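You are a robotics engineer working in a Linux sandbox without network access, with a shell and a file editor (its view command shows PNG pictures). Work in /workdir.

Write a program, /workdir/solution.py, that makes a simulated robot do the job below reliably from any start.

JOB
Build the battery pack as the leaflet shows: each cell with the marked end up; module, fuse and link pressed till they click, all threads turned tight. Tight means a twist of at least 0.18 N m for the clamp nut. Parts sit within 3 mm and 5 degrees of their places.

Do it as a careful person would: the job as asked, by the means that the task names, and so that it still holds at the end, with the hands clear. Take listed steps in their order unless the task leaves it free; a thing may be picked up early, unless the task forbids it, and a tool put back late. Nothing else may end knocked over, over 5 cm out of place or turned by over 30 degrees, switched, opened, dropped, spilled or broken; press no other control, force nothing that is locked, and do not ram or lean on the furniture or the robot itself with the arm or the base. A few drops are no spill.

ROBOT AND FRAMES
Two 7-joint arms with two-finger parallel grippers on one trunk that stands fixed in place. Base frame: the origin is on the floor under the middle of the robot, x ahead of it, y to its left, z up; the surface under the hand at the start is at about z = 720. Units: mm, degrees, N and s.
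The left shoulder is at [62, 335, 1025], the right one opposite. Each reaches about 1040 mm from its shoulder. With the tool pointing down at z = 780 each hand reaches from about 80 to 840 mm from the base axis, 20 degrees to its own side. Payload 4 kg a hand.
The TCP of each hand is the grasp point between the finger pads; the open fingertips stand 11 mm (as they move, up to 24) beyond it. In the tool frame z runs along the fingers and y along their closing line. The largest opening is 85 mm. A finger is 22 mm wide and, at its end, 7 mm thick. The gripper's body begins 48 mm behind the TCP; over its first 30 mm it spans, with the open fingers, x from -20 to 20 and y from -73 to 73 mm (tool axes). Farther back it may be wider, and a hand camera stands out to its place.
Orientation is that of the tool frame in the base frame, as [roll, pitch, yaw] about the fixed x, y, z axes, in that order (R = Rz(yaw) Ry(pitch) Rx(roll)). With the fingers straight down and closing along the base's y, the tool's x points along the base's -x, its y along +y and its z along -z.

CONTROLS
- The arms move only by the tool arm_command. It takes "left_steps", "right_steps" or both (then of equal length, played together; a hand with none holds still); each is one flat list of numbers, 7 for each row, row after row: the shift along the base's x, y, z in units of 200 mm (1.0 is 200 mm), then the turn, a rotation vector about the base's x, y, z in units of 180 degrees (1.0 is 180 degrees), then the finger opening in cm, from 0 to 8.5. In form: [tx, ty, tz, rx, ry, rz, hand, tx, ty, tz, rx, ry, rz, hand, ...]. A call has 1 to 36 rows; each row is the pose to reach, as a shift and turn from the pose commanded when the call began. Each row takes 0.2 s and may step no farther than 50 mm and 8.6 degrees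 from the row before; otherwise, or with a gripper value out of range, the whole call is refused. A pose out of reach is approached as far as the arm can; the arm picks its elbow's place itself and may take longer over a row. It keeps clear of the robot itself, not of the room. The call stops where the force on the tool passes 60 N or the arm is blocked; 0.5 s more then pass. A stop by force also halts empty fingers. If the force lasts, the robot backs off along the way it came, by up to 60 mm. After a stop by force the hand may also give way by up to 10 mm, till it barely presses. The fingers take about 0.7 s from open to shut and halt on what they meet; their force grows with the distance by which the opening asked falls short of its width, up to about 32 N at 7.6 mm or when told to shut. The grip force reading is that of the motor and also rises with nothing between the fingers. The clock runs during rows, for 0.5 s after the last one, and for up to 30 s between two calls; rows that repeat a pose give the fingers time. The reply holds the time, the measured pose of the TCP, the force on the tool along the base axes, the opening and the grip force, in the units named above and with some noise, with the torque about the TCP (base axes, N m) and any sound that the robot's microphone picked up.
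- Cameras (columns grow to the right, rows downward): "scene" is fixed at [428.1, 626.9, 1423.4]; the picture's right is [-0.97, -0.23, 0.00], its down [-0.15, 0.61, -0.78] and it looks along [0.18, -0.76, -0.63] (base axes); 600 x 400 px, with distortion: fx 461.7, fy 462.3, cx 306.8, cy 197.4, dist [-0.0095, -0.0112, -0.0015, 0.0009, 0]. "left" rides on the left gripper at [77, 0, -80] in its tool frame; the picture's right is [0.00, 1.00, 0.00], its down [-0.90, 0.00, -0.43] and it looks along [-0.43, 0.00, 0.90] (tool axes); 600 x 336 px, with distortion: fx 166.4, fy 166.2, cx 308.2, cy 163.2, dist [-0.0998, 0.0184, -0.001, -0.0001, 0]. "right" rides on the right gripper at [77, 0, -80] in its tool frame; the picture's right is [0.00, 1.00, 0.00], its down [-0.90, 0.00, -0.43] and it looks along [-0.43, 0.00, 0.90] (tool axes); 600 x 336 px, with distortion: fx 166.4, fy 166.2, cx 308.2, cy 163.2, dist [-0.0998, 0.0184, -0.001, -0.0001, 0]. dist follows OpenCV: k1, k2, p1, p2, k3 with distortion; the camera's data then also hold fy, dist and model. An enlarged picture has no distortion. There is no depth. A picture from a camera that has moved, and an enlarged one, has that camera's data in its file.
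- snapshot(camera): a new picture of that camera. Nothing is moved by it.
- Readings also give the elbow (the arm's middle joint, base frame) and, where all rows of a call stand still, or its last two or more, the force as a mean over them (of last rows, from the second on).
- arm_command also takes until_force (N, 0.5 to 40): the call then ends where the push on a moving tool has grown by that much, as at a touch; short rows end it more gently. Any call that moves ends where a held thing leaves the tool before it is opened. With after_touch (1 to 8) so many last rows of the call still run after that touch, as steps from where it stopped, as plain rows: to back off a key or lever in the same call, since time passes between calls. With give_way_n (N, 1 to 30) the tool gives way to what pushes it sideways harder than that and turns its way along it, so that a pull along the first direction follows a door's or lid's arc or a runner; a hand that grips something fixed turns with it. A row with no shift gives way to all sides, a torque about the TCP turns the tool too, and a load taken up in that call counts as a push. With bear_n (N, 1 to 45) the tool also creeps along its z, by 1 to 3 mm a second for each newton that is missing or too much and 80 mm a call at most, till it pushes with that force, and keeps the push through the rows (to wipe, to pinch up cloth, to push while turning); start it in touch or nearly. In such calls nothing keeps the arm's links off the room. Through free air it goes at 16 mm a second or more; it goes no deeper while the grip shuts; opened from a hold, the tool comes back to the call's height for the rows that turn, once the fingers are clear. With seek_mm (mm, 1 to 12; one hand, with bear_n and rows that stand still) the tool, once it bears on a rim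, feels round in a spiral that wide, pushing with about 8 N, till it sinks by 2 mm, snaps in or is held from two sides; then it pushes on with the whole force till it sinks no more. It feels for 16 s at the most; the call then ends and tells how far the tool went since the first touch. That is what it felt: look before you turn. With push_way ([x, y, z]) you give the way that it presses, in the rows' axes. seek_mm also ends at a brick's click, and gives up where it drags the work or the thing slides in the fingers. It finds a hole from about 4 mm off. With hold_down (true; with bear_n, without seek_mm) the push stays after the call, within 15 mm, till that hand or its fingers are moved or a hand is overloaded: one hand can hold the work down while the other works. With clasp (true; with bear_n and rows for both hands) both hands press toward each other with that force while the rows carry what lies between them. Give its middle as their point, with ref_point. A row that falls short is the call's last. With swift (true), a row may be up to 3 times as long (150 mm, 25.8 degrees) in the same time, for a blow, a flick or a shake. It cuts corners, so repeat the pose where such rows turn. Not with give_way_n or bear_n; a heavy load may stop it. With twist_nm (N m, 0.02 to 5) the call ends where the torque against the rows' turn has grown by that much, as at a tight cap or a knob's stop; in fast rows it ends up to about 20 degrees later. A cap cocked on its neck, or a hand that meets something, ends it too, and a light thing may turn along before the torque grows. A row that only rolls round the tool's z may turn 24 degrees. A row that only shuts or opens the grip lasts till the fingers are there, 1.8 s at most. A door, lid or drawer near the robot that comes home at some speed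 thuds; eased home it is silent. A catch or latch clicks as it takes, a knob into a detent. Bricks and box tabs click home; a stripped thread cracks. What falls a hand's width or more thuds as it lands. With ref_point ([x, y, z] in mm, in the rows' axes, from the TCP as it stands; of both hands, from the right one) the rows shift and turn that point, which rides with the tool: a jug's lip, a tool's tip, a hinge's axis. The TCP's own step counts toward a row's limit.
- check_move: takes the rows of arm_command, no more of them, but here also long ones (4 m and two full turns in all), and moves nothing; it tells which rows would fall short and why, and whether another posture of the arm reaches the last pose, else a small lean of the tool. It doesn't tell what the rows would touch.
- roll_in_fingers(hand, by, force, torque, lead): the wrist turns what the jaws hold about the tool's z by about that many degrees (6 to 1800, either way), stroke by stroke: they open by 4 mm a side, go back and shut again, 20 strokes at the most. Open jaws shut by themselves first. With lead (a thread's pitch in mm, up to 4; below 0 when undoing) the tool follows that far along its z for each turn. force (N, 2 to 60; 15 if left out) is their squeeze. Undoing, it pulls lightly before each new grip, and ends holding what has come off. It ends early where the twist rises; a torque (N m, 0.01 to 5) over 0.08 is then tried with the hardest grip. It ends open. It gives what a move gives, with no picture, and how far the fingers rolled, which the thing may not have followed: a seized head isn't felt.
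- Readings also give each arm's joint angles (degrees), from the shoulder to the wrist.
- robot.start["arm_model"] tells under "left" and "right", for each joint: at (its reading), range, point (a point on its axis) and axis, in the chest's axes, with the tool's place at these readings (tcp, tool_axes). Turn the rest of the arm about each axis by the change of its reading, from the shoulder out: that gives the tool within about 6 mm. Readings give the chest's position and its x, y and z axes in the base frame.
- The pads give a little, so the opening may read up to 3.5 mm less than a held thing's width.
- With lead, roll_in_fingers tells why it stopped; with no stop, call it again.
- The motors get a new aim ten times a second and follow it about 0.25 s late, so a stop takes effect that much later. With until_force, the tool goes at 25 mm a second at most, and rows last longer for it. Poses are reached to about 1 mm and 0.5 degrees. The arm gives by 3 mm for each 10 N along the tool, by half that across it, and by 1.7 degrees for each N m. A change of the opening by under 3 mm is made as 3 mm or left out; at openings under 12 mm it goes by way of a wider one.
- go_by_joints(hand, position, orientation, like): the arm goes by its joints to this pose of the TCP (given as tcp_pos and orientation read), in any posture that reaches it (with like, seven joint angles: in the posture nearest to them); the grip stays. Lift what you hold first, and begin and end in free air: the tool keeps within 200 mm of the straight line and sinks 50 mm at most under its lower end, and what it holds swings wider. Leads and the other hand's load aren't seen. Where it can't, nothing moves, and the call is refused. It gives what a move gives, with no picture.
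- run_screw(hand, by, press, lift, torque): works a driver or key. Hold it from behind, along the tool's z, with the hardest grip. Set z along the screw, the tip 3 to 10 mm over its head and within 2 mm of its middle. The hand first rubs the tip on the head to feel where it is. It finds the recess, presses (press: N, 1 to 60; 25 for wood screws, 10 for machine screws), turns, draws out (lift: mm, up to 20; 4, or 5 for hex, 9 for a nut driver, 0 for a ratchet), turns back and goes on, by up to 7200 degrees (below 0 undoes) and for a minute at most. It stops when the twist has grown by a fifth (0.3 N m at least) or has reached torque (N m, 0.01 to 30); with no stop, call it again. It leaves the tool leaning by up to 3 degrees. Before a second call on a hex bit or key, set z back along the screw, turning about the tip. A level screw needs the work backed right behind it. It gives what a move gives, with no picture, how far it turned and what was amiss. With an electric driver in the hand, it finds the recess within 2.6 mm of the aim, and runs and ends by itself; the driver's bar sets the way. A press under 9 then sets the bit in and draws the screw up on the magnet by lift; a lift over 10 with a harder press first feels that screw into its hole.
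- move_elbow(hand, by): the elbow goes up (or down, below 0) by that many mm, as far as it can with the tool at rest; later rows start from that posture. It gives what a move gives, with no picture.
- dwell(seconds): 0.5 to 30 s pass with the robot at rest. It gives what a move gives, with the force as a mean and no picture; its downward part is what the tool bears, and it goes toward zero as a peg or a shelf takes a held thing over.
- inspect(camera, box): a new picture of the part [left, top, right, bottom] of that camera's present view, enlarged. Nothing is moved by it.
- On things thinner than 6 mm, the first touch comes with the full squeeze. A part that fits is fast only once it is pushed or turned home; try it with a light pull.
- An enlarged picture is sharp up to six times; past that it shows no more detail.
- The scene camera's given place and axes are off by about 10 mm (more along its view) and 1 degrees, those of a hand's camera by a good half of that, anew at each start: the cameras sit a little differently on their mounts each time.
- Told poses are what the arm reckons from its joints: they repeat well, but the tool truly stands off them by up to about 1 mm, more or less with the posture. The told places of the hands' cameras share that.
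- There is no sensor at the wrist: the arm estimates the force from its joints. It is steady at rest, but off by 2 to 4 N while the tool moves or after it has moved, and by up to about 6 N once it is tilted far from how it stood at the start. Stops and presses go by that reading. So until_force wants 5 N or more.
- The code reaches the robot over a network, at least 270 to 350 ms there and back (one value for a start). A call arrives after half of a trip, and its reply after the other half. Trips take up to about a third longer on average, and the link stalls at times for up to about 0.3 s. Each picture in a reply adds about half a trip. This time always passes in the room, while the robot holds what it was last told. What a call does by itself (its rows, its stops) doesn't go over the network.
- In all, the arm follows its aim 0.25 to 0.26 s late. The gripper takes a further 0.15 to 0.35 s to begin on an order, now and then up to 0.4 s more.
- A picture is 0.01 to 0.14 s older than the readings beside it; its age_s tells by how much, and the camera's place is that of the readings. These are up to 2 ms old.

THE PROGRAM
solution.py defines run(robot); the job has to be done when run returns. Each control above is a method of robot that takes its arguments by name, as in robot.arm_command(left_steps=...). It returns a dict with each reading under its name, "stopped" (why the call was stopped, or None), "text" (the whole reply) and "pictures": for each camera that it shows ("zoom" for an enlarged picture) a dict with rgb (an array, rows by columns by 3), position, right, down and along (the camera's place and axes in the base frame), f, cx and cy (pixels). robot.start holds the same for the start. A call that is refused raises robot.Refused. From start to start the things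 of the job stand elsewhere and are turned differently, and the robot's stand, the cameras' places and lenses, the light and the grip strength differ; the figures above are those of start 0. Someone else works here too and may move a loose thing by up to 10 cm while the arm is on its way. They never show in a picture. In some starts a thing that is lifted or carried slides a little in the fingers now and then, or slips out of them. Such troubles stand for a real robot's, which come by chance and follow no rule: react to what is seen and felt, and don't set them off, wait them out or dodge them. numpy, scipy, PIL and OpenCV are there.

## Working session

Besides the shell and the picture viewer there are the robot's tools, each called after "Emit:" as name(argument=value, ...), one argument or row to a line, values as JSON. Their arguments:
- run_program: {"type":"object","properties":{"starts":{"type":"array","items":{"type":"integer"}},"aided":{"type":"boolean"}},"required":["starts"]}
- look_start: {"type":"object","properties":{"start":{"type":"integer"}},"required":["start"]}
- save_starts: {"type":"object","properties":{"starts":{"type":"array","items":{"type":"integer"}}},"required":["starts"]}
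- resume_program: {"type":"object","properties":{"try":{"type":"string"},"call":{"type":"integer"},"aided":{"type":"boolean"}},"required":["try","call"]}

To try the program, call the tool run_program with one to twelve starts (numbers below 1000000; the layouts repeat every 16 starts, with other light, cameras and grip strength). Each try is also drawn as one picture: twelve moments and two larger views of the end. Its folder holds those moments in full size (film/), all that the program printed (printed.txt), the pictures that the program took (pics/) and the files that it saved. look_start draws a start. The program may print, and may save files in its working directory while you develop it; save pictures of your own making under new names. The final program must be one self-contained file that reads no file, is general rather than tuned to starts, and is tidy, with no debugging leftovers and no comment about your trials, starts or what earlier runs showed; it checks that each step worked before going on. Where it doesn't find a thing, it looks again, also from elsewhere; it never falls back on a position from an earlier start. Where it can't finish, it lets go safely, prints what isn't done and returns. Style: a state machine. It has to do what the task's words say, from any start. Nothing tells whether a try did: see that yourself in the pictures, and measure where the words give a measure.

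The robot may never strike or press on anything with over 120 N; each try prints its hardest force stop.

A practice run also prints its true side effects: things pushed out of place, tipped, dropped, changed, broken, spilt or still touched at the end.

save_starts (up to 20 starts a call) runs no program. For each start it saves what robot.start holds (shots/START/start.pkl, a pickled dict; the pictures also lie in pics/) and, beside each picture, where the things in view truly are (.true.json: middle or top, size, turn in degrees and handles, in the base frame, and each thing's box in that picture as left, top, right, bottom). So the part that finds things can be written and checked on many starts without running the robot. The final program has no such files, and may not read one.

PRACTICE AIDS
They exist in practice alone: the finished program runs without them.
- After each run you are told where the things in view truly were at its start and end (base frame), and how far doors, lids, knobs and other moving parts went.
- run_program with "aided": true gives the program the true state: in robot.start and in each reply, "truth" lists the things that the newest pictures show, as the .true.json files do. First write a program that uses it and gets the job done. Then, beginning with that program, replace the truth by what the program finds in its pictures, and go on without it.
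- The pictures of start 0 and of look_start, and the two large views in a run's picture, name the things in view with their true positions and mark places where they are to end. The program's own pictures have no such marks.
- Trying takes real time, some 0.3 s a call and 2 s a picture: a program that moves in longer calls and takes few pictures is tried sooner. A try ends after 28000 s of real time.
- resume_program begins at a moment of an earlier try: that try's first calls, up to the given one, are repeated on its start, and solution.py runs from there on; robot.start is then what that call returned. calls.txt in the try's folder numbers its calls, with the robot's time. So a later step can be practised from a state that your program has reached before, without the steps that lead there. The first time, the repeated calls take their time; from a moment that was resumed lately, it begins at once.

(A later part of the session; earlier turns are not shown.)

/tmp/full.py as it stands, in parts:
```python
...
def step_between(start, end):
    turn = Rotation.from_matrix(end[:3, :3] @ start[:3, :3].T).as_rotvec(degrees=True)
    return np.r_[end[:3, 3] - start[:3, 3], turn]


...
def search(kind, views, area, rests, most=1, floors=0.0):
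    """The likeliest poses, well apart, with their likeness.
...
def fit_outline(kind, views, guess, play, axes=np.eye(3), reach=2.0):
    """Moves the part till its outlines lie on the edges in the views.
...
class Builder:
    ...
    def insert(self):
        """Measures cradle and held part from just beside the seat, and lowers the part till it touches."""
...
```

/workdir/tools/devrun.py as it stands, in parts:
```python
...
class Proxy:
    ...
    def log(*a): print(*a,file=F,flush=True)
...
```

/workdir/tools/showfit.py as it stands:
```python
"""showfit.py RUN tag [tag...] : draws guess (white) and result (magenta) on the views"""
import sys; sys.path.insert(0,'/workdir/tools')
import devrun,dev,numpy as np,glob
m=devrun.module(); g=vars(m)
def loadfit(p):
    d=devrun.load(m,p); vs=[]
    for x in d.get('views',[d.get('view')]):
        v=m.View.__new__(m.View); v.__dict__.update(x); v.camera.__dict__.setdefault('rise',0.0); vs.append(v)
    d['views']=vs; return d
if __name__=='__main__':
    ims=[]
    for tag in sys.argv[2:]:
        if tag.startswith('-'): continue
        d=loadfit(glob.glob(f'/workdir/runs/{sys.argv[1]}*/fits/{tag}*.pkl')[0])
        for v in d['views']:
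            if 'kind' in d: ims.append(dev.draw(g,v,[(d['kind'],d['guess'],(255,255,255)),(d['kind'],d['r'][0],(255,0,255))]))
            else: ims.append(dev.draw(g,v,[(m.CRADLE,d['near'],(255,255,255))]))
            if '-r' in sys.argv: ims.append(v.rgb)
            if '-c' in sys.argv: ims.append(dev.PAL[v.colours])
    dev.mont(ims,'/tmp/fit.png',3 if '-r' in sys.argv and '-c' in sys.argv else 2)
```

```bash
cd /workdir; sed -n 145,153p runs/055_start764/log.txt | cut -c1-330; echo; sed -n 626,757p runs/055_start770/log.txt | grep -v "^  #6[2-9][0-9] " | cut -c1-250
```

```text
FETCH #156 t276 cell>cell 7 (plus up) [618.54 156.17 752.13] l-30/-135:0.0 l-30/166:0.3
  #158 t283 l  p[613.8 151.9 846.1] w27.9 F[ 1 -1  0] e[-0.3  0.3 -0.5] 
  fit 159_p4 confirm cell step [-0.27  0.55 -0.   -0.    0.   -0.  ] [0.45 0.77] err [-1.73  0.71  0.13] tilt 0.0/0
  #160 t285 l  p[613.4 152.3 831.5] w27.9 F[ 0 -1  2] e[-0.4  0.2 -0.1] 
  #161 t288 l {'until_force': 8} p[614.3 152.  786.3] w27.9 F[1 1 1] e[ 0.5 -0.1 -0.3] 
  #162 t289 l  p[614.2 151.9 786.4] w18.3 F[1 1 2] e[ 0.4 -0.2 -0.2] 
  #163 t291 l  p[613.5 150.6 842.1] w0.0 F[0 0 1] e[-0.3 -1.5 -4.5] stopped in row 6 (left hand): the held thing left the tool; the commanded pose is now the measured one
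    tq [0.14, 0.22, -0.02] [('cradle', [724, -60, 765], -89.0), ('cell', [567, 99, 729], 90)]
PRINT Setback in fetch: the left arm was held up: stopped in row 6 (left hand): the held thing left the tool; the commanded pose is now the measured one

SET_DOWN #602 t1611
  #604 t1615 r  p[ 561.2 -176.   858.1] w22.0 F[0 0 1] e[-0.3 -0.3 -0.2] 
  fit 605_o50 fit link step [ 0.18  0.   -0.11  0.    0.02 -0.  ] [0.97] err [0.34 0.27 0.62] tilt 89.8/90
  hold 605_h check_hold link step [ 0.18  0.   -0.11  0.    0.02 -0.  ] clear err [0.34 0.27 0.62] tilt 89.8/90
  #606 t1617 r  p[ 561.7 -175.3  785.5] w22.0 F[-1  1  2] e[ 0.2  0.2 -1. ] 
  #607 t1621 r {'until_force': 6} p[ 560.8 -175.6  747.2] w22.0 F[0 1 4] e[-0.7 -0.1  2.2] stopped in row 10 (right hand): the force on the tool changed by as much as was asked; the commanded pose now lies on the row's line, as far along as the tool 
  #608 t1622 r  p[ 560.8 -175.6  747.2] w31.0 F[0 1 3] e[-0.7 -0.1  0. ] 
  #609 t1625 r  p[ 561.  -175.3  807.5] w31.0 F[ 1 -1  1] e[-0.5  0.2  0.3] 
CHOOSE #609 t1625
FETCH #609 t1625 link>link [ 561.23 -170.2   726.  ] l+45/-90:0.3 l+45/-179:2.1
  #611 t1629 r  p[ 399.9 -519.8 1019.4] w31.0 F[-1  0  1] e[-0.2 -0.1  0.2] 
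  #613 t1638 l  p[ 560.4 -159.4  824. ] w31.0 F[0 1 0] e[-0.   0.   0.3] 
  #614 t1639 l  p[ 560.6 -159.8  805.1] w31.0 F[0 2 0] e[ 0.2 -0.4 -0.2] 
  fit 615_p25 confirm link step [ 0.57 -1.22 -0.    0.   -0.    0.05] [0.91 0.92] err [ 0.8  -1.42 -0.  ] tilt 90.0/90
  #616 t1641 l  p[ 561.2 -160.2  791.3] w31.0 F[ 0  2 -1] e[0.2 0.4 1. ] 
  #617 t1644 l {'until_force': 8} p[ 560.7 -160.9  744.9] w31.0 F[-1  2  0] e[-0.3 -0.3 -0.4] 
  #618 t1646 l  p[ 560.5 -160.9  744.8] w0.0 F[-1  2  0] e[-0.5 -0.3 -0.5] 
  #619 t1647 l  p[ 560.5 -160.9  744.9] w31.0 F[-1  2  0] e[-0.5 -0.3 -0.4] 
PRINT Setback in fetch: the fingers shut to 0 mm, not to 22 mm
  truth [('cradle', [676, -8, 765], 0), ('cell', [697, -68, 764], 0), ('cell', [697, -44, 764], 180), ('cell', [696, -20, 764], 0), ('cell', [696, 52, 764], 180), ('cell', [696, 28, 764], 0), ('cell', [696, 4, 764], 180), ('cell', [696, 76, 764], 0),
RECOVER #619 t1647
UNFOLD #626 t1659
SURVEY #628 t1674
  label (16, array([-0.52,  0.9 , -0.05,  0.25]))
CHOOSE #695 t1766
EXAMINE #695 t1766
  #700 t1780 r  p[ 463.6 -265.3  867.3] w85.3 F[0 1 3] e[0.  0.5 0. ] 
  fit 701_p26 confirm link step [ 0.16  0.3  -0.01 -0.   -0.    0.97] [0.93 0.97] err [ 0.43  0.13 -0.21] tilt 90.0/90
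CHOOSE #701 t1780
FETCH #701 t1780 link>link [ 524.57 -221.87  726.  ] l+45/-91:0.9 l+45/-179:2.1
  #703 t1786 r  p[ 399.7 -520.2 1019.1] w85.3 F[-1 -1  0] e[-0.4 -0.5 -0.1] 
  #705 t1795 l  p[ 524.7 -211.2  820.9] w31.0 F[ 0  2 -1] e[ 0.6 -0.1  0.1] 
  #706 t1796 l  p[ 524.  -211.   804.7] w31.0 F[ 0  1 -1] e[-0.1  0.1 -0.6] 
  fit 707_p27 confirm link step [ 0.47 -0.78 -0.    0.   -0.    0.07] [0.96 0.93] err [ 0.91 -0.65 -0.  ] tilt 90.0/90
  #708 t1798 l  p[ 525.2 -211.8  790.9] w31.0 F[ 0  2 -1] e[0.7 0.  0.6] 
  #709 t1801 l {'until_force': 8} p[ 524.9 -212.   745. ] w31.0 F[-1  3  0] e[ 0.4 -0.2 -0.3] 
  #710 t1802 l  p[ 524.8 -212.1  745.5] w22.0 F[-1  2  0] e[ 0.3 -0.3  0.2] 
  #711 t1805 l  p[ 524.1 -212.1  805.4] w22.0 F[-1  2 -1] e[-0.4 -0.3  0.1] 
INSERT #711 t1805
  #713 t1813 l  p[592.4 -81.2 862.9] w22.0 F[ 0  1 -1] e[ 0.2  0.3 -0.6] 
  label (12, array([ 0.27, -0.28,  0.25, -0.01]))
  hold 715_e check_hold link step [-0.68  0.    0.36 -0.   -1.25  0.05] clear err [ 1.16  0.4  -0.62] tilt 1.3/0
  #717 t1817 l  p[631.9 -81.8 863.5] w22.0 F[0 2 0] e[-0.5 -0.  -0.3] 
  #718 t1818 l  p[632.4 -81.5 820.9] w22.0 F[ 0  2 -1] e[-0.   0.3  0.1] 
  #719 t1821 l {'until_force': 8} p[632.7 -82.3 778.4] w22.0 F[ 0  1 -1] e[ 0.3 -0.5  0.1] S[ 0.3 -0.5 12.7]0.2deg,y-0.0 
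  #720 t1824 l {'until_force': 8} p[632.8 -82.5 773. ] w22.0 F[0 2 1] e[ 0.4 -0.7  9.2] S[ 0.4 -0.7  7.3]0.2deg,y-0.0 stopped in row 9 (left hand): the force on the tool changed by as much as was asked; the commanded pose now lies on the row's line, 
WORK_IN #720 t1824
  #721 t1828 l {'rock': 8} p[632.8 -82.4 772.8] w22.0 F[-1  3  9] e[ 1.3 -1.4 -0.2] S[ 0.5 -0.5  7.2]0.7deg,y0.3 
  #722 t1835 l {'bear_n': 9, 'seek_mm': 2.5} p[629.3 -79.1 765.5] w22.0 F[ 0  1 -1] e[-2.2  2.  -1.6] S[-3.3  2.  -0.5]1.6deg,y-1.2 the left tool went since the first touch: [-3.7, 3.0, -7.2] | stopped in row 2 (left hand): it sank and bears again, o
  #723 t1836 l {'bear_n': 9} p[629.2 -79.4 765.1] w22.0 F[-4  3  9] e[-0.1 -0.3 -0.4] S[-0.8 -0.5 -0.8]1.6deg,y-1.2 
  #724 t1838 l  p[629.2 -79.5 765.3] w22.0 F[-1  2  2] e[ 0.  -0.1  0.2] S[-0.8 -0.5 -0.6]1.5deg,y-1.1 
PRESS #724 t1838
  #725 t1841 l {'bear_n': 12} p[628.5 -80.1 764.5] w22.0 F[ 0  2 13] e[-0.5  0.1 -0.5] S[-1.3 -0.9 -1. ]1.1deg,y-1.0 
  #726 t1844 l {'bear_n': 18} p[628.4 -80.2 764.3] w22.0 F[ 1  1 20] e[ 3.  -2.7  9.6] S[-1.4 -1.  -1.3]0.6deg,y-1.1 
  #727 t1846 l  p[628.7 -80.3 765. ] w22.0 F[-1  2  2] e[ 0.3 -0.1  0.7] S[-1.1 -1.1 -0.6]0.7deg,y-0.9 
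  hold 728_e check_hold link step [-0.07  0.02  0.05  0.   -0.12 -0.  ] clear err [ 0.83  1.13 -1.39] tilt 0.5/2
RELEASE #728 t1846
  #729 t1849 l  p[628.7 -80.2 765.1] w27.7 F[ 0  1 -2] e[ 0.3 -0.   0.8] 
  #730 t1851 l  p[628.6 -80.6 823.7] w27.7 F[ 0  2 -2] e[ 0.2 -0.4 -0.6] 
  fit 731_o51 stands_at link step [0.89 1.3  1.1  0.05 5.5  0.16] [0.54] err [-1.12  0.85 -1.13] tilt 5.1/0
CHECK_SEAT #731 t1851
  #733 t1858 l  p[ 399.1  518.6 1018.2] w27.7 F[-1  0 -1] e[-0.1 -0.  -0.8] 
  #735 t1863 r  p[641.1 -72.6 866.7] w85.3 F[0 0 0] e[-0.2 -0.  -0.4] 
  #738 t1870 r  p[ 592.  -122.   867.8] w85.3 F[2 0 1] e[-0.3 -0.4  0.5] 
  fit 739_o52 check_seat link step [-0.87 -0.59 -1.42 -6.32  8.07 -1.73] [0.8] err [-2.02 -0.45 -0.9 ] tilt 10.3/0
CHOOSE #739 t1870
FETCH #739 t1870 link>link [647.69 -80.91 755.02] l+55/-179:0.9 l+55/-179:1.4
  #741 t1876 r  p[ 399.4 -519.7 1019.6] w85.3 F[ 1 -1 -1] e[-0.7 -0.   0.4] 
  #743 t1882 l  p[632.8 -78.6 828.5] w31.0 F[0 1 0] e[ 0.1 -0.4 -1.1] 
  fit 744_p28 confirm link step [1.43 0.59 0.   0.   0.   0.61] [0.95 0.7 ] err [-0.58  0.13 -0.9 ] tilt 10.3/0
  #745 t1884 l  p[633.9 -78.5 814.7] w31.0 F[1 1 0] e[-0.2 -0.7  0.1] 
  #746 t1887 l {'until_force': 8} p[634.5 -77.9 769.4] w31.0 F[0 0 0] e[ 0.4 -0.1 -0.2] 
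  #747 t1888 l  p[634.3 -78.  769.5] w22.3 F[0 1 1] e[ 0.2 -0.2 -0.1] 
  #748 t1890 l  p[634.2 -78.1 829.8] w22.0 F[-1  2 -2] e[ 0.1 -0.3  0.2] 
INSERT #748 t1890
  #750 t1893 l  p[592.8 -79.5 864.8] w22.0 F[-1  2  0] e[ 0.7  0.1 -0.1] 
  label (8, array([ 2.52,  0.29, -0.19, -0.41]))
  hold 752_e check_hold link step [-2.5   0.16 -0.62  0.01 -0.3   0.05] clear err [-0.52 -0.03 -1.92] tilt 0.5/8
  #754 t1897 l  p[636.9 -78.5 865.3] w22.0 F[-1  2  0] e[ 0.5  0.4 -0.4] 
  #755 t1898 l  p[636.  -79.1 822.1] w22.0 F[ 0  3 -1] e[-0.4 -0.2 -0.1] 
  #756 t1901 l {'until_force': 8} p[636.3 -79.2 780.1] w22.0 F[-1  2  0] e[-0.1 -0.3  0.4] S[-0.1 -0.4 12.9]0.1deg,y-0.1 
  #757 t1904 l {'until_force': 8} p[636.2 -78.9 774.5] w22.0 F[0 2 1] e[-0.2 -0.   9.3] S[-0.1 -0.   7.3]0.3deg,y0.0 stopped in row 9 (left hand): the force on the tool changed by as much as was asked; the commanded pose now lies on the row's line, a
WORK_IN #757 t1904
  #758 t1909 l {'rock': 8} p[636.9 -79.  774.1] w22.0 F[-2  2  8] e[ 1.5 -0.8 -0.4] S[ 0.6 -0.2  7. ]0.7deg,y-0.1 
  #759 t1914 l {'bear_n': 9, 'seek_mm': 2.5} p[639.3 -77.9 768.6] w22.0 F[0 2 2] e[ 3.9  0.3 -0.5] S[2.7 0.6 1.1]1.9deg,y-0.1 the left tool went since the first touch: [2.3, 1.2, -5.4] | stopped in row 2 (left hand): it sank and bears again, or is he
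  #760 t1915 l {'bear_n': 9} p[639.4 -77.9 768.5] w22.0 F[-3  4  8] e[ 0.1 -0.  -0.1] S[ 0.5 -0.2  1.1]1.8deg,y0.0 
  #761 t1917 l  p[639.3 -77.9 768.6] w22.0 F[0 2 2] e[-0.1  0.   0.1] S[ 0.3 -0.1  1.1]1.8deg,y-0.0 
PRESS #761 t1917
  #762 t1920 l {'bear_n': 12} p[638.9 -78.  768.4] w22.0 F[ 4  2 12] e[0.1 0.7 0.1] S[ 0.4 -0.1  1.4]1.2deg,y0.1 
  #763 t1923 l {'bear_n': 18} p[638.9 -78.1 768.5] w22.0 F[ 3  3 20] e[ 3.2 -1.5  9.3] S[ 0.4 -0.   1.5]0.9deg,y0.3 
  #764 t1925 l  p[638.3 -78.  768.7] w22.0 F[0 3 4] e[-0.6  0.1  0.2] S[-0.3  0.1  1.7]0.9deg,y0.5 
  hold 765_e check_hold link step [ 0.27 -0.09 -0.66  0.02 -0.35 -0.02] clear err [-0.92  0.31 -1.23] tilt 0.6/10
RELEASE #765 t1925
  #766 t1927 l  p[638.1 -78.9 766.9] w28.1 F[2 1 1] e[-0.8 -0.8 -1.6] 
  #767 t1930 l  p[638.3 -77.3 826.7] w27.7 F[ 0  2 -2] e[-0.6  0.8 -1.8] 
  fit 768_o53 stands_at link step [-2.57 -0.96  0.72  0.32 -0.76 -0.27] [0.87] err [-17.04  -1.91   8.09] tilt 1.2/44
CHOOSE #768 t1930
PRESS_HOME #768 t1930
  #770 t1937 l  p[ 398.7  518.8 1017.9] w27.7 F[1 0 0] e[-0.5  0.2 -1.1] over 228.1 
```

```bash
cd /workdir; grep -H "UNCLEAR\|check_seat .* step" runs/055*/log.txt | cut -c6-220; grep -h "stands_at \(link\|fuse\|guard\)" runs/055*/log.txt | cut -c1-150; cat > /tmp/s14.py <<'EOF'
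import sys,glob,re,os; sys.path.insert(0,'/workdir/tools')
from showfit import *
for f in sorted(glob.glob('/workdir/runs/0[45]*/log.txt')):
    c=''
    for l in open(f):
        if re.match('[A-Z_]+ #',l): c=l.split()[0]; first=True
        k=re.match(r'  fit (\S+) (stands_at|check_seat) ',l)
        if k and c=='CHECK_SEAT' and first:
            first=False
            try: d=loadfit(os.path.dirname(f)+'/fits/'+k[1]+'.pkl')
            except Exception as e: continue
            kind=d['kind']
            if kind.name=='cell': continue
            out=[]
            for lean in (0.3,8):
                p,s=m.fit_outline(kind,d['views'],d['guess'],[3,3,5,lean,lean,4],reach=4); out.append('%.2f %s'%(s,m.step_between(d['guess'],p).round(1)))
            if not out[0].startswith('0.00'): print(f[14:26],kind.name,out,re.search('err.*',l)[0] if 'err' in l else '')
EOF
python3 /tmp/s14.py
```

```text
055_start764/log.txt:  fit 537_o18 check_seat cell step [  1.17   2.79 -14.52 -15.55   9.91  -0.02] [0.07] err [ -0.75 -22.18 -12.41] tilt 161.6/0
055_start764/log.txt:  fit 618_o19 check_seat cell step [-0.36 10.19 -3.05  4.17  7.78  0.58] [0.1] err [ -1.89 -14.15  -0.51] tilt 171.2/0
055_start764/log.txt:  fit 700_o20 check_seat cell step [-0.93  7.3  -1.57 -0.61  8.51  0.35] [0.08] err [ -2.5  -16.96   0.87] tilt 171.5/0
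055_start764/log.txt:  fit 781_o21 check_seat cell step [-0.31 10.9  -2.63  6.34  7.71  0.06] [0.09] err [ -1.82 -13.21  -0.16] tilt 170.0/0
055_start764/log.txt:  fit 863_o22 check_seat cell step [  0.04   2.06  -5.04 -11.75  -4.12  -1.  ] [0.08] err [ -1.62 -22.23  -2.53] tilt 167.6/0
055_start764/log.txt:  fit 945_o23 check_seat cell step [ 0.74 12.44 -4.76  8.3   6.79 -0.3 ] [0.13] err [ -0.9  -11.71  -2.44] tilt 169.3/0
055_start764/log.txt:  fit 1027_o24 check_seat cell step [-1.58  8.51 -2.72  1.79  9.56  0.18] [0.09] err [ -3.11 -15.56  -0.16] tilt 170.3/0
055_start764/log.txt:  fit 1109_o25 check_seat cell step [ -0.43   2.28  -8.11 -11.85   7.77   0.59] [0.06] err [ -1.97 -22.07  -5.73] tilt 165.8/0
055_start764/log.txt:  fit 1191_o26 check_seat cell step [-0.49  9.86 -2.22  3.52  7.41  1.04] [0.1] err [ -1.98 -14.51   0.29] tilt 171.8/0
055_start768/log.txt:  hold 532_h check_hold contact strip step [ 2.03 -0.    9.11  0.01 -0.06 -0.02] UNCLEAR err [  0.04  -0.26 -10.02] tilt 0.2/17
055_start770/log.txt:  fit 739_o52 check_seat link step [-0.87 -0.59 -1.42 -6.32  8.07 -1.73] [0.8] err [-2.02 -0.45 -0.9 ] tilt 10.3/0
055_start774/log.txt:  hold 316_h check_hold clamp step [-7.83 -0.06 -4.27  0.02  4.5  -0.03] UNCLEAR err [ 1.09  8.09 -1.43] tilt 4.7/0
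  fit 633_o34 stands_at guard module step [-0.41 -0.12  0.06 -0.09 -2.48 -0.07] [0.95] err [-0.3  -0.41  0.1 ] tilt 2.7/4
  fit 672_o36 stands_at fuse step [-1.06 -0.27 -0.33 -0.01  1.03  0.16] [1.] err [-0.67 -0.38 -0.09] tilt 0.2/0
  fit 699_o37 stands_at link step [-2.31  0.3   0.94  0.86  6.02 -0.24] [0.82] err [-2.84 -0.1   1.06] tilt 5.5/0
  fit 520_o39 stands_at guard module step [-0.36 -0.99 -0.11  0.48 -0.32  0.  ] [0.98] err [-0.46  0.7  -0.09] tilt 0.9/0
  fit 571_o41 stands_at fuse step [ 1.5  -2.03 -0.12  0.25  1.01  0.15] [1.] err [ 0.86 -1.31  0.25] tilt 0.8/0
  fit 635_o43 stands_at link step [ 0.11 -1.71  1.07  0.56  4.67 -0.29] [0.99] err [-1.14 -0.35  2.83] tilt 4.7/0
  fit 552_o39 stands_at guard module step [-0.34 -0.13  0.38 -0.08 -0.28  0.3 ] [0.95] err [-0.47  0.34 -0.01] tilt 0.8/0
  fit 719_o45 stands_at fuse step [ 0.24  0.48  0.17 -0.12  2.67 -0.19] [1.] err [-0.49  0.01 -2.53] tilt 0.7/0
  fit 855_o46 stands_at link step [-1.88  1.83  0.81 -4.38  5.15  0.17] [0.96] err [-3.03 -0.72  0.59] tilt 6.9/0
  fit 840_o42 stands_at guard module step [-1.39 -1.01  0.01  0.04  0.8  -0.03] [0.99] err [-1.5  -0.06 -0.12] tilt 0.7/0
  fit 879_o45 stands_at fuse step [-0.45  0.32  0.72 -0.54 -0.74  0.26] [0.9] err [ 0.16 -0.21  0.82] tilt 1.2/0
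  fit 924_o47 stands_at link step [-1.99 -1.56  1.05  0.97  5.13 -0.53] [0.99] err [-2.49 -0.92  1.51] tilt 5.0/0
  fit 574_o45 stands_at guard module step [-0.08  1.05 -0.03  0.23  0.66  0.07] [0.87] err [-0.22  0.04 -0.5 ] tilt 0.4/0
  fit 600_o46 stands_at fuse step [-0.34  0.84 -0.38 -0.11  0.53  0.16] [1.] err [-0.48  0.15 -0.65] tilt 0.3/0
  fit 639_o48 stands_at link step [-1.43  0.2  -0.07 -0.31  0.02  0.06] [0.67] err [-1.55 -0.03 -0.69] tilt 0.2/0
  fit 549_o47 stands_at guard module step [ 0.23 -0.42 -0.28  0.1  -0.36  0.11] [0.98] err [ 0.02  0.47 -0.02] tilt 1.1/0
  fit 593_o49 stands_at fuse step [3.29 1.1  0.52 0.13 1.23 0.21] [1.] err [ 1.76  0.7  -1.08] tilt 0.5/0
  fit 731_o51 stands_at link step [0.89 1.3  1.1  0.05 5.5  0.16] [0.54] err [-1.12  0.85 -1.13] tilt 5.1/0
  fit 768_o53 stands_at link step [-2.57 -0.96  0.72  0.32 -0.76 -0.27] [0.87] err [-17.04  -1.91   8.09] tilt 1.2/44
  fit 548_o35 stands_at guard module step [-1.28 -0.34  0.27  0.17 -0.37 -0.02] [0.98] err [-1.24  0.05 -0.34] tilt 0.7/0
  fit 572_o37 stands_at fuse step [-0.7   0.67 -0.35 -0.47 -0.26  0.15] [1.] err [-0.49  0.41 -0.31] tilt 2.0/0
  fit 615_o39 stands_at link step [-2.52  0.66  0.98  0.3   5.48  0.11] [0.99] err [-3.31  0.45  2.31] tilt 4.7/0
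  fit 660_o40 stands_at guard module step [ 0.28 -0.18  0.2   0.33 -0.28  0.06] [0.97] err [-0.57 -0.32 -0.09] tilt 0.7/0
  fit 709_o42 stands_at fuse step [ 3.52  1.57  0.23 -0.09  1.36  0.06] [1.] err [ 2.69  1.28 -0.45] tilt 0.5/1
  fit 774_o44 stands_at link step [ 1.8   1.45  1.14  0.78  4.72 -0.33] [0.66] err [-0.42  2.19  1.08] tilt 4.0/0
  fit 562_o42 stands_at guard module step [-2.09 -0.05 -0.14 -0.17 -1.55  0.18] [0.67] err [-1.56 -0.15  0.15] tilt 1.9/0
  fit 606_o44 stands_at fuse step [ 3.26 -1.12  0.07  0.16  1.63 -0.08] [1.] err [ 2.18 -1.03 -0.59] tilt 0.7/0
  fit 663_o46 stands_at link step [ 1.84 -1.18  1.11 -0.17  4.96  0.28] [0.83] err [ 0.8  -0.27 -0.22] tilt 5.1/0
  fit 671_o44 stands_at guard module step [ 2.26  1.42  0.21  0.66  0.24 -0.01] [0.93] err [0.68 1.23 0.07] tilt 0.3/0
  fit 701_o45 stands_at fuse step [1.28 0.58 0.28 0.02 1.41 0.04] [1.] err [ 1.41 -0.15 -2.54] tilt 0.4/0
  fit 742_o47 stands_at link step [-0.96  0.24 -0.09  0.01  0.02  0.06] [0.71] err [-0.72  0.64 -0.43] tilt 0.6/0
  fit 653_o33 stands_at guard module step [-1.07 -0.37  0.01  0.47 -0.23 -0.14] [0.98] err [-0.03  0.07  0.53] tilt 1.3/1
  fit 688_o34 stands_at fuse step [-0.73 -0.71 -0.31  0.27  1.01  0.17] [1.] err [-0.73  0.04 -0.01] tilt 0.5/0
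  fit 739_o36 stands_at link step [-1.27 -2.96  1.08 -0.05  5.7   0.1 ] [0.92] err [-2.39 -1.02  1.14] tilt 5.1/0
048_start469 fuse ['0.63 [13.7 -2.3 -2.3  0.1  0.1 -0.4]', '0.75 [17.7 -2.4 -5.7  3.6 29.5  1.7]'] err [-17.36   1.24   8.19] tilt 3.2/50
054_start544 fuse ['0.16 [ 1.3  3.6  1.9 -0.   0.   0. ]', '0.16 [ 1.3  3.4  1.9 -1.1  0.9 -0.5]'] err [ 52.14 -10.77  22.54] tilt 1.0/90
054_start544 fuse ['0.16 [ 1.2  3.9  1.7 -0.   0.  -0.1]', '0.16 [ 1.2  3.7  1.6 -1.1  0.7 -0.6]'] err [45.79 -2.32 22.63] tilt 0.4/103
054_start544 fuse ['0.60 [ 14.2  -1.7 -10.7   0.   -0.   -0. ]', '0.67 [13.5 -1.6 -8.7  1.4 -6.   0.6]'] err [-5.34 -0.34  7.94] tilt 5.4/114
054_start549 link ['0.56 [-3.6 -1.7  5.8 -0.2 -0.1 -1.7]', '0.60 [ -0.7  -0.3 -16.3 -14.3   2.9   1.2]'] err [73.97 -8.62 25.43] tilt 3.7/90
054_start556 fuse ['0.18 [ 2.5  5.3  3.9 -0.   0.   1.5]', '0.22 [ 2.3  4.8  3.8 -3.1  1.6 -0.4]'] err [21.38 -0.68 20.42] tilt 0.7/114
054_start762 fuse ['0.91 [ 0.8 -0.1  1.9 -0.1  0.1  0.4]', '0.91 [ 0.7 -0.1  2.  -0.6  1.1  0.4]'] err [-0.91  0.22 -0.84] tilt 1.1/1
055_start770 link ['0.53 [-1.9 -0.3  1.4 -0.1  0.1 -2.2]', '0.80 [-0.9 -0.6 -1.4 -6.3  8.1 -1.7]'] err [-2.02 -0.45 -0.9 ] tilt 10.3/0
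```

```bash
cd /workdir; sed -n '/^CHOOSE #552/,/^SURVEY/p' runs/055_start767/log.txt | cut -c1-200 | head -90
```

```text
CHOOSE #552 t1478
FETCH #552 t1478 fuse>fuse [ 739.6  -373.91  724.5 ] r-45/106:0.1 r-45/0:4.2
  #554 t1487 r  p[ 735.  -352.   863.3] w38.0 F[1 0 0] e[ 0.5 -0.2 -1.2] 
  #555 t1489 r  p[ 736.8 -363.7  805.2] w38.0 F[-1 -2  1] e[-0.2  0.1 -1.5] 
  fit 556_p22 confirm fuse step [-0.49  0.51  0.   -0.   -0.    0.17] [0.97 1.  ] err [-0.28  1.29  0.5 ] tilt 90.0/90
  #557 t1490 r  p[ 737.  -363.6  791.1] w38.0 F[ 0 -2  1] e[ 0.5 -0.3 -0.6] 
  #558 t1493 r {'until_force': 8} p[ 736.2 -363.6  745.9] w38.0 F[ 0 -4  1] e[-0.3 -0.3 -0.8] 
  #559 t1495 r  p[ 736.  -363.6  745.9] w28.7 F[ 0 -4  1] e[-0.5 -0.3 -0.8] 
  #560 t1497 r  p[ 736.3 -362.7  806.4] w28.7 F[-1 -3 -1] e[-0.2  0.6 -0.3] 
INSERT #560 t1497
  #562 t1505 r  p[633.  -24.5 869.1] w28.7 F[ 0 -1  0] e[ 0.1 -0.2 -0.6] 
  #563 t1507 r  p[630.  -14.3 861.4] w28.7 F[-1 -2  0] e[ 0.1  0.  -1.2] 
  label (14, array([-0.66, -0.12, -0.21,  0.07]))
  fit 565_o40 fit fuse step [ 1.67  0.    1.77  0.   -0.02 -0.  ] [0.97] err [-4.21  0.26  0.41] tilt 0.2/3
  hold 565_h check_hold fuse step [ 1.67  0.    1.77  0.   -0.02 -0.  ] clear err [-4.21  0.26  0.41] tilt 0.2/3
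  #567 t1510 r  p[629.2 -14.9 864.5] w28.7 F[-1 -1  0] e[-0.  -0.4 -0.5] 
  #568 t1512 r  p[629.4 -14.3 821. ] w28.7 F[ 0 -3  0] e[ 0.2  0.2 -0.3] 
  #569 t1515 r {'until_force': 8} p[629.2 -14.6 779.6] w28.7 F[ 0 -2  0] e[-0.  -0.1 -0.4] S[-0.  -0.1 13.3]0.2deg,y-0.1 
  #570 t1517 r {'until_force': 8} p[629.2 -14.  778.8] w28.7 F[-1 -2  0] e[-0.   0.5 14.5] S[ 0.   0.4 12.6]0.2deg,y-0.2 stopped in row 7 (right hand): the force on the tool changed by as much as was 
WORK_IN #570 t1517
  #571 t1522 r {'rock': 8} p[629.5 -13.7 778.6] w28.7 F[-2 -1  8] e[ 1.3  1.4 -0.2] S[ 0.4  0.8 12.6]0.6deg,y-0.1 
  #572 t1539 r {'bear_n': 9, 'seek_mm': 2.5} p[629.7  -9.9 777.8] w28.7 F[-3 -2  8] e[1.5 5.2 4.5] S[ 0.7  4.6 11.8]0.7deg,y-0.2 the right tool went since the first touch: [0.2, 3.8, -0.8]
  #573 t1543 r {'rock': 8} p[629.6 -11.5 777.8] w28.7 F[-1 -2  7] e[ 0.9 -1.   5.3] S[ 0.2 -0.9 11.8]0.8deg,y-0.6 
  #574 t1544 r  p[629.4 -12.6 777.6] w28.7 F[ 0 -1  2] e[-0.2 -1.1 -0.2] S[ 0.  -2.3 11.7]1.1deg,y-1.6 
PRESS #574 t1544
  #575 t1548 r {'bear_n': 12} p[629.5 -12.6 777.6] w28.7 F[-1 -2 14] e[-0.7 -1.3 -0.6] S[ 0.  -2.3 11.6]0.8deg,y-1.5 
  #576 t1551 r {'bear_n': 18} p[629.3 -12.6 777.5] w28.7 F[ 1  0 18] e[ 3.2  1.  10.2] S[-0.1 -2.3 11.5]0.8deg,y-1.5 
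  #577 t1553 r  p[629.3 -13.8 777.8] w28.7 F[-1 -2  2] e[ 0.  -1.2  0.3] S[-0.2 -3.8 11.8]0.9deg,y-2.4 
  fit 578_o41 fit fuse step [-0.4   0.   -0.38 -0.    0.    0.  ] [0.75] err [-4.66  1.16  0.12] tilt 0.8/3
  hold 578_h check_hold fuse step [-0.4   0.   -0.38 -0.    0.    0.  ] clear err [-4.66  1.16  0.12] tilt 0.8/3
PRINT Setback in press: the fuse has not clearly gone into its socket
  truth [('cradle', [678, -2, 765], 0), ('cell', [698, -14, 764], 0), ('cell', [699, -86, 764], 180), ('cell', [698, -38, 764], 180), ('cell', [698, 10, 764], 180), ('cell', [699, -62, 764], 0), ('cel
RECOVER #578 t1553
  #579 t1554 l  p[ 402.1  519.5 1019.6] w33.6 F[0 0 0] e[-0.  -0.1 -0. ] 
  #580 t1555 r  p[629.2 -15.  777.4] w28.7 F[-1 -1  2] e[-0.1 -1.2 -0.4] 
  #581 t1559 r  p[628.3 -15.9 875.9] w28.7 F[ 0 -2 -1] e[-1.  -2.1 -2. ] 
INSERT #581 t1559
  #583 t1561 r  p[630.2 -10.3 864.5] w28.7 F[ 0 -2 -1] e[0.6 0.5 0.1] 
  label (14, array([-0.03, -3.5 , -0.16, -0.01]))
  fit 585_o42 fit fuse step [-0.05  0.    0.14  0.   -0.   -0.  ] [0.94] err [-3.71  0.64 -0.13] tilt 0.3/1
  hold 585_h check_hold fuse step [-0.05  0.    0.14  0.   -0.   -0.  ] clear err [-3.71  0.64 -0.13] tilt 0.3/1
  #587 t1564 r  p[630.3 -14.  864.6] w28.7 F[ 0 -2 -1] e[0.9 0.3 0.1] 
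  #588 t1566 r  p[629.4 -14.6 820.7] w28.7 F[ 0 -2  1] e[-0.  -0.3 -0.1] 
  #589 t1568 r {'until_force': 8} p[629.7 -14.9 778.9] w28.7 F[ 1 -2  0] e[ 0.3 -0.6 -0.6] S[ 0.3 -0.6 13.1]0.3deg,y0.0 
  #590 t1571 r {'until_force': 8} p[629.6 -13.5 777.7] w28.7 F[ 1 -2  0] e[ 0.2  0.8 13.9] S[ 0.3  0.8 12.1]0.5deg,y0.0 stopped in row 7 (right hand): the force on the tool changed by as much as was a
WORK_IN #590 t1571
  #591 t1575 r {'rock': 8} p[630.  -13.6 777.4] w28.7 F[-2 -2  9] e[ 1.6  1.3 -0.3] S[ 0.8  0.8 11.9]1.0deg,y0.0 
  #592 t1582 r {'bear_n': 9, 'seek_mm': 2.5} p[633.8 -15.1 767.5] w28.7 F[ 0 -2  0] e[ 5.4 -0.2 -4.3] S[ 4.1 -0.8  1.3]1.2deg,y-0.1 the right tool went since the first touch: [3.4, -1.4, -9.7] | stopp
  #593 t1583 r {'bear_n': 9} p[633.7 -15.1 767.3] w28.7 F[-4 -4  9] e[-0.1  0.  -0.2] S[ 0.6 -0.1  1.2]0.9deg,y-0.0 
  #594 t1585 r  p[633.6 -15.1 767.5] w28.7 F[ 1 -3  1] e[-0.1 -0.   0.2] S[ 0.5 -0.1  1.4]0.9deg,y-0.1 
PRESS #594 t1585
  #595 t1588 r {'bear_n': 12} p[632.7 -14.9 766.8] w28.7 F[ 2  0 12] e[-0.5 -0.  -0.2] S[0.  0.2 1.4]1.2deg,y-0.0 
  #596 t1591 r {'bear_n': 18} p[632.6 -14.9 766.6] w28.7 F[ 0 -1 20] e[2.6 1.8 8.6] S[-0.1  0.1  1.1]1.0deg,y-0.0 
  #597 t1593 r  p[632.4 -14.9 766.6] w28.7 F[-1 -3  3] e[-0.2  0.   0. ] S[-0.3  0.1  1.2]1.2deg,y-0.0 
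  fit 598_o43 fit fuse step [-0.24  0.   -0.3   0.    0.   -0.  ] [0.77] err [-4.29  0.68 -0.39] tilt 1.3/6
  hold 598_h check_hold fuse step [-0.24  0.   -0.3   0.    0.   -0.  ] clear err [-4.29  0.68 -0.39] tilt 1.3/6
PRINT Setback in press: the fuse has not clearly gone into its socket
  truth [('cradle', [678, -2, 765], 0), ('cell', [698, -14, 764], 0), ('cell', [699, -86, 764], 180), ('cell', [698, -38, 764], 180), ('cell', [698, 10, 764], 180), ('cell', [699, -62, 764], 0), ('cel
RECOVER #598 t1593
  #599 t1594 l  p[ 402.9  520.1 1019.5] w33.6 F[-1  0 -1] e[ 0.8  0.6 -0.1] 
  #600 t1595 r  p[632.3 -14.9 766.6] w28.7 F[ 0 -3  3] e[-0.1  0.   0. ] 
  #601 t1597 r  p[631.9 -15.4 771.7] w28.7 F[ 0 -2  0] e[-0.5 -0.5 -0.9] 
  #602 t1600 r  p[631.7 -15.5 876.9] w28.7 F[ 0 -2  0] e[-0.5 -0.4 -1. ] 
SET_DOWN #602 t1600
  #604 t1609 r  p[ 638.1 -250.   857.2] w28.7 F[ 0 -2  0] e[ 0.3 -0.3 -0.7] 
  #605 t1610 r  p[ 638.1 -249.8  857.5] w28.7 F[ 0 -2  0] e[ 0.3 -0.1 -0.4] 
  fit 606_o44 fit fuse step [ 0.11 -0.    0.28  0.   -0.   -0.  ] [0.97] err [-0.56  1.17  3.22] tilt 89.8/85
  hold 606_h check_hold fuse step [ 0.11 -0.    0.28  0.   -0.   -0.  ] clear err [-0.56  1.17  3.22] tilt 89.8/85
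  #607 t1612 r  p[ 636.9 -248.5  785.4] w28.7 F[ 0 -2  1] e[-0.1 -0.2 -0.8] 
  #608 t1615 r {'until_force': 6} p[ 637.2 -248.2  750.2] w28.7 F[ 0 -2  1] e[0.2 0.1 5.5] stopped in row 10 (right hand): the force on the tool changed by as much as was asked; the commanded pose now
  #609 t1617 r  p[ 637.1 -248.2  750.2] w38.0 F[ 0 -2  0] e[0.1 0.1 0. ] 
  #610 t1619 r  p[ 636.6 -248.3  810.1] w38.0 F[ 0 -3 -1] e[-0.4  0.  -0.1] 
RECOVER #610 t1619
  #611 t1620 l  p[ 403.7  520.6 1019.5] w33.6 F[0 0 0] e[0.8 0.5 0. ] 
  #612 t1621 r  p[ 636.7 -248.3  809.9] w38.0 F[ 0 -3 -1] e[ 0.1  0.  -0.2] 
  #613 t1624 r  p[ 636.7 -248.4  878.3] w38.0 F[-1 -1  0] e[ 0.1 -0.1  0. ] 
  #614 t1625 l  p[ 403.7  520.6 1019.5] w33.6 F[0 0 0] e[0.8 0.5 0. ] 
  #615 t1626 l  p[ 403.7  520.6 1019.5] w33.6 F[0 0 0] e[0.5 0.3 0. ] 
  #616 t1627 r  p[ 636.1 -248.   900.4] w38.0 F[-1 -2  0] e[-0.5  0.3  0.1] 
  #617 t1629 r  p[ 519.9 -248.5 1000.3] w38.0 F[ 0 -3  0] e[-0.3 -0.3  0. ] 
UNFOLD #617 t1629
  #618 t1641 r go_by_joints{'position': [480, -330, 1040]} p[ 479.9 -329.9 1040.1] w38.0 F[ 0 -1 -1]  
  #619 t1644 l go_by_joints{'position': [480, 330, 1040]} p[ 480.4  330.1 1040.2] w33.6 F[-1  1  0]  
SURVEY #619 t1644
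```

```bash
cd /workdir; sed -n '/^EXAMINE #853/,$p' runs/055_start770/log.txt | awk '/^(EXAMINE|DRAG)/{c=1} /^(RECOVER|UNFOLD)/{c=0} c' | cut -c1-190 | grep -v "^  truth\|^    tq" | head -70; grep -n "link" runs/055_start770/log.txt | grep truth | sed 's/.*(.link.,/link/' | tail -3
```

```text
EXAMINE #853 t2069
  #855 t2082 r  p[657.4 -71.1 866.5] w85.3 F[1 0 0] e[ 0.2 -0.2 -0.6] 
  #858 t2089 r  p[ 612.6 -120.7  867.7] w85.3 F[ 0 -1  2] e[-0.3 -0.   0.4] 
  fit 859_p29 confirm link step [  -0.62    1.15    1.17   -7.13  -35.92 -164.77] [0.9  0.92] err [ 3.12 -4.37  3.38] tilt 96.3/44
CHOOSE #859 t2089
DRAG #859 t2089
  #861 t2099 r  p[ 400.6 -519.9 1019.3] w85.3 F[ 1 -1  0] e[ 0.5 -0.2  0.1] 
  #863 t2106 l  p[662.8 -76.5 839.2] w0.0 F[0 0 1] e[-0.6  0.1  0. ] 
  #864 t2108 l  p[663.7 -76.8 818.1] w0.0 F[-7  6 16] e[ 0.3 -0.2 13.9] 
  #865 t2110 l {'until_force': 8} p[662.8 -78.  817.8] w0.0 F[-3  1  0] e[-0.6 -1.4 46.6] stopped in row 4 (left hand): the force on the tool changed by as much as was asked; the commanded p
PRINT Setback in drag: the fingertips came down on something
EXAMINE #941 t2224
  #943 t2237 r  p[657.2 -69.5 866.9] w85.3 F[ 0 -1  0] e[-0.4  0.3 -0.2] 
  #946 t2244 r  p[ 612.9 -119.6  867.6] w85.3 F[0 1 0] e[ 0.2 -0.1  0.3] 
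  fit 947_p30 confirm link step [ 0.26 -0.08  0.13  1.63 -7.    0.34] [0.92 0.94] err [ 3.35 -4.59  3.7 ] tilt 93.7/44
CHOOSE #947 t2244
DRAG #947 t2244
  #949 t2254 r  p[ 399.8 -519.8 1018.7] w85.3 F[0 1 1] e[-0.3 -0.1 -0.5] 
  #951 t2260 l  p[655.1 -78.2 832.4] w0.0 F[-1  1 -1] e[-0.1  0.2 -0.1] 
  #952 t2262 l  p[655.4 -78.6 797.6] w0.0 F[-1  1 -2] e[ 0.2 -0.2  0.1] 
  #953 t2265 l {'until_force': 8} p[654.7 -78.2 774.5] w0.0 F[ 1  1 -1] e[-0.5  0.2 10. ] stopped in row 13 (left hand): the force on the tool changed by as much as was asked; the commanded 
  #954 t2269 l {'bear_n': 7} p[631.1 -46.2 756.4] w0.0 F[ 5 -4  3] e[ -6.6   1.9 -18.1] 
  #955 t2270 l  p[630.9 -46.2 756.4] w0.0 F[2 0 1] e[-0.2  0.  -0. ] 
  #956 t2273 l  p[629.8 -45.3 814.2] w0.0 F[ 1  0 -2] e[-1.3  0.9 -2.2] 
EXAMINE #1025 t2373
  #1027 t2388 r  p[657.7 -70.7 867.3] w85.3 F[ 0 -1  2] e[ 0.2 -0.1  0.1] 
  #1030 t2394 r  p[ 614.2 -120.4  867.8] w85.3 F[1 1 2] e[0.2 0.1 0.5] 
  fit 1031_p31 confirm link step [  -1.43    1.47    2.95  -26.77  -24.73 -162.36] [0.9 0.9] err [ 3.56 -4.74  3.64] tilt 96.4/44
CHOOSE #1031 t2394
DRAG #1031 t2394
  #1033 t2407 r  p[661.6 -76.6 838.7] w0.0 F[ 1 -1  2] e[-0.4 -0.1 -0.1] 
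  #1034 t2408 r  p[662.6 -76.5 817. ] w0.0 F[-7 -4 22] e[ 0.5 -0.  13.2] 
  #1035 t2410 r {'until_force': 8} p[663.  -76.  817.3] w0.0 F[-2 -1  5] e[ 0.9  0.5 46.5] stopped in row 5 (right hand): the force on the tool changed by as much as was asked; the commanded
PRINT Setback in drag: the fingertips came down on something
EXAMINE #1111 t2517
  #1113 t2532 r  p[658.5 -68.7 866.9] w85.3 F[1 1 1] e[ 0.4 -0.  -0.2] 
  #1116 t2538 r  p[ 613.6 -118.3  867.4] w85.3 F[2 0 2] e[0.2 0.1 0.1] 
  fit 1117_p32 confirm link step [-0.32  0.14  0.66  1.72 -8.89  0.55] [0.92 0.91] err [ 4.07 -4.19  2.99] tilt 85.4/44
CHOOSE #1117 t2538
DRAG #1117 t2538
  #1119 t2549 r  p[ 399.7 -519.7 1019.2] w85.3 F[-1  0  1] e[-0.4 -0.   0. ] 
  #1121 t2555 l  p[661.1 -77.3 833.9] w0.0 F[ 0  3 -1] e[-0.4 -0.3 -0. ] 
  #1122 t2558 l  p[661.1 -75.3 796.6] w0.0 F[-1  0 -2] e[-0.4  1.7 -2.3] 
  #1123 t2560 l {'until_force': 8} p[661.2 -77.2 779.4] w0.0 F[1 1 1] e[-0.3 -0.2 13.5] stopped in row 10 (left hand): the force on the tool changed by as much as was asked; the commanded po
  #1124 t2564 l {'bear_n': 7} p[654.9 -43.  763.8] w0.0 F[ 3 -6  2] e[ -6.4  -1.7 -15.6] 
  #1125 t2566 l  p[655.2 -43.  763.5] w0.0 F[2 0 2] e[ 0.3  0.  -0.3] 
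  #1126 t2569 l  p[653.9 -44.6 822.9] w0.0 F[ 1  2 -2] e[-1.  -1.6 -0.9] 
EXAMINE #1195 t2668
  #1197 t2682 r  p[659.5 -68.2 867.4] w85.3 F[0 1 0] e[0.3 0.3 0.2] 
  #1200 t2689 r  p[ 614.8 -118.8  867.1] w85.3 F[0 1 1] e[ 0.5 -0.6 -0.2] 
  fit 1201_p33 confirm link step [ 0.1  -0.25 -0.15 -1.02 -5.15 -1.98] [0.92 0.95] err [ 2.88 -4.45  3.37] tilt 93.8/44
CHOOSE #1201 t2689
DRAG #1201 t2689
  #1203 t2698 r  p[ 400.1 -519.9 1019.2] w85.3 F[ 1 -1  0] e[ 0.  -0.2  0. ] 
  #1205 t2705 l  p[657.1 -77.2 832.4] w0.0 F[-1  2 -1] e[0.4 0.1 0.3] 
  #1206 t2707 l  p[656.4 -76.7 796.9] w0.0 F[-1  1  0] e[-0.3  0.6 -0.2] 
  #1207 t2710 l {'until_force': 8} p[656.4 -77.  774.4] w0.0 F[ 0  1 -1] e[-0.3  0.3 10.3] stopped in row 14 (left hand): the force on the tool changed by as much as was asked; the commanded
  #1208 t2714 l {'bear_n': 7} p[650.2 -35.4 756.5] w0.0 F[-1  2  8] e[ -6.5   6.8 -17.9] 
  #1209 t2715 l  p[650.1 -35.3 756.5] w0.0 F[0 1 1] e[-0.1  0.1 -0. ] 
  #1210 t2718 l  p[650.3 -34.8 815.3] w0.0 F[-1  0 -1] e[ 0.1  0.6 -1.2] 
EXAMINE #1279 t2818
  #1281 t2832 r  p[665.3 -55.8 866.9] w85.3 F[0 1 2] e[-0.1 -0.1 -0.2] 
  #1284 t2839 r  p[ 620.5 -105.6  867.7] w85.3 F[0 0 1] e[-0.1 -0.2  0.4] 
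  fit 1285_p34 confirm link step [-0.05 -0.22 -0.03 -2.67 -2.12 -1.83] [0.94 0.94] err [ 3.33 -4.58  3.11] tilt 92.4/44
CHOOSE #1285 t2839
DRAG #1285 t2839
  #1287 t2848 r  p[ 400.3 -519.4 1019.5] w85.3 F[0 0 1] e[0.2 0.3 0.3] 
  #1289 t2855 l  p[663.3 -64.5 831.9] w0.0 F[ 0  1 -1] e[ 0.4 -0.1  0. ] 
  #1290 t2857 l  p[663.7 -63.9 797.6] w0.0 F[-2  2 -2] e[0.8 0.5 0.7] 
  #1291 t2861 l {'until_force': 8} p[662.4 -64.9 774.5] w0.0 F[-2  3  0] e[-0.5 -0.5 10.6] stopped in row 13 (left hand): the force on the tool changed by as much as was asked; the commanded
link [667, -78, 744], 44)]
link [667, -78, 744], 44)]
link [668, -77, 745], 44)]
```

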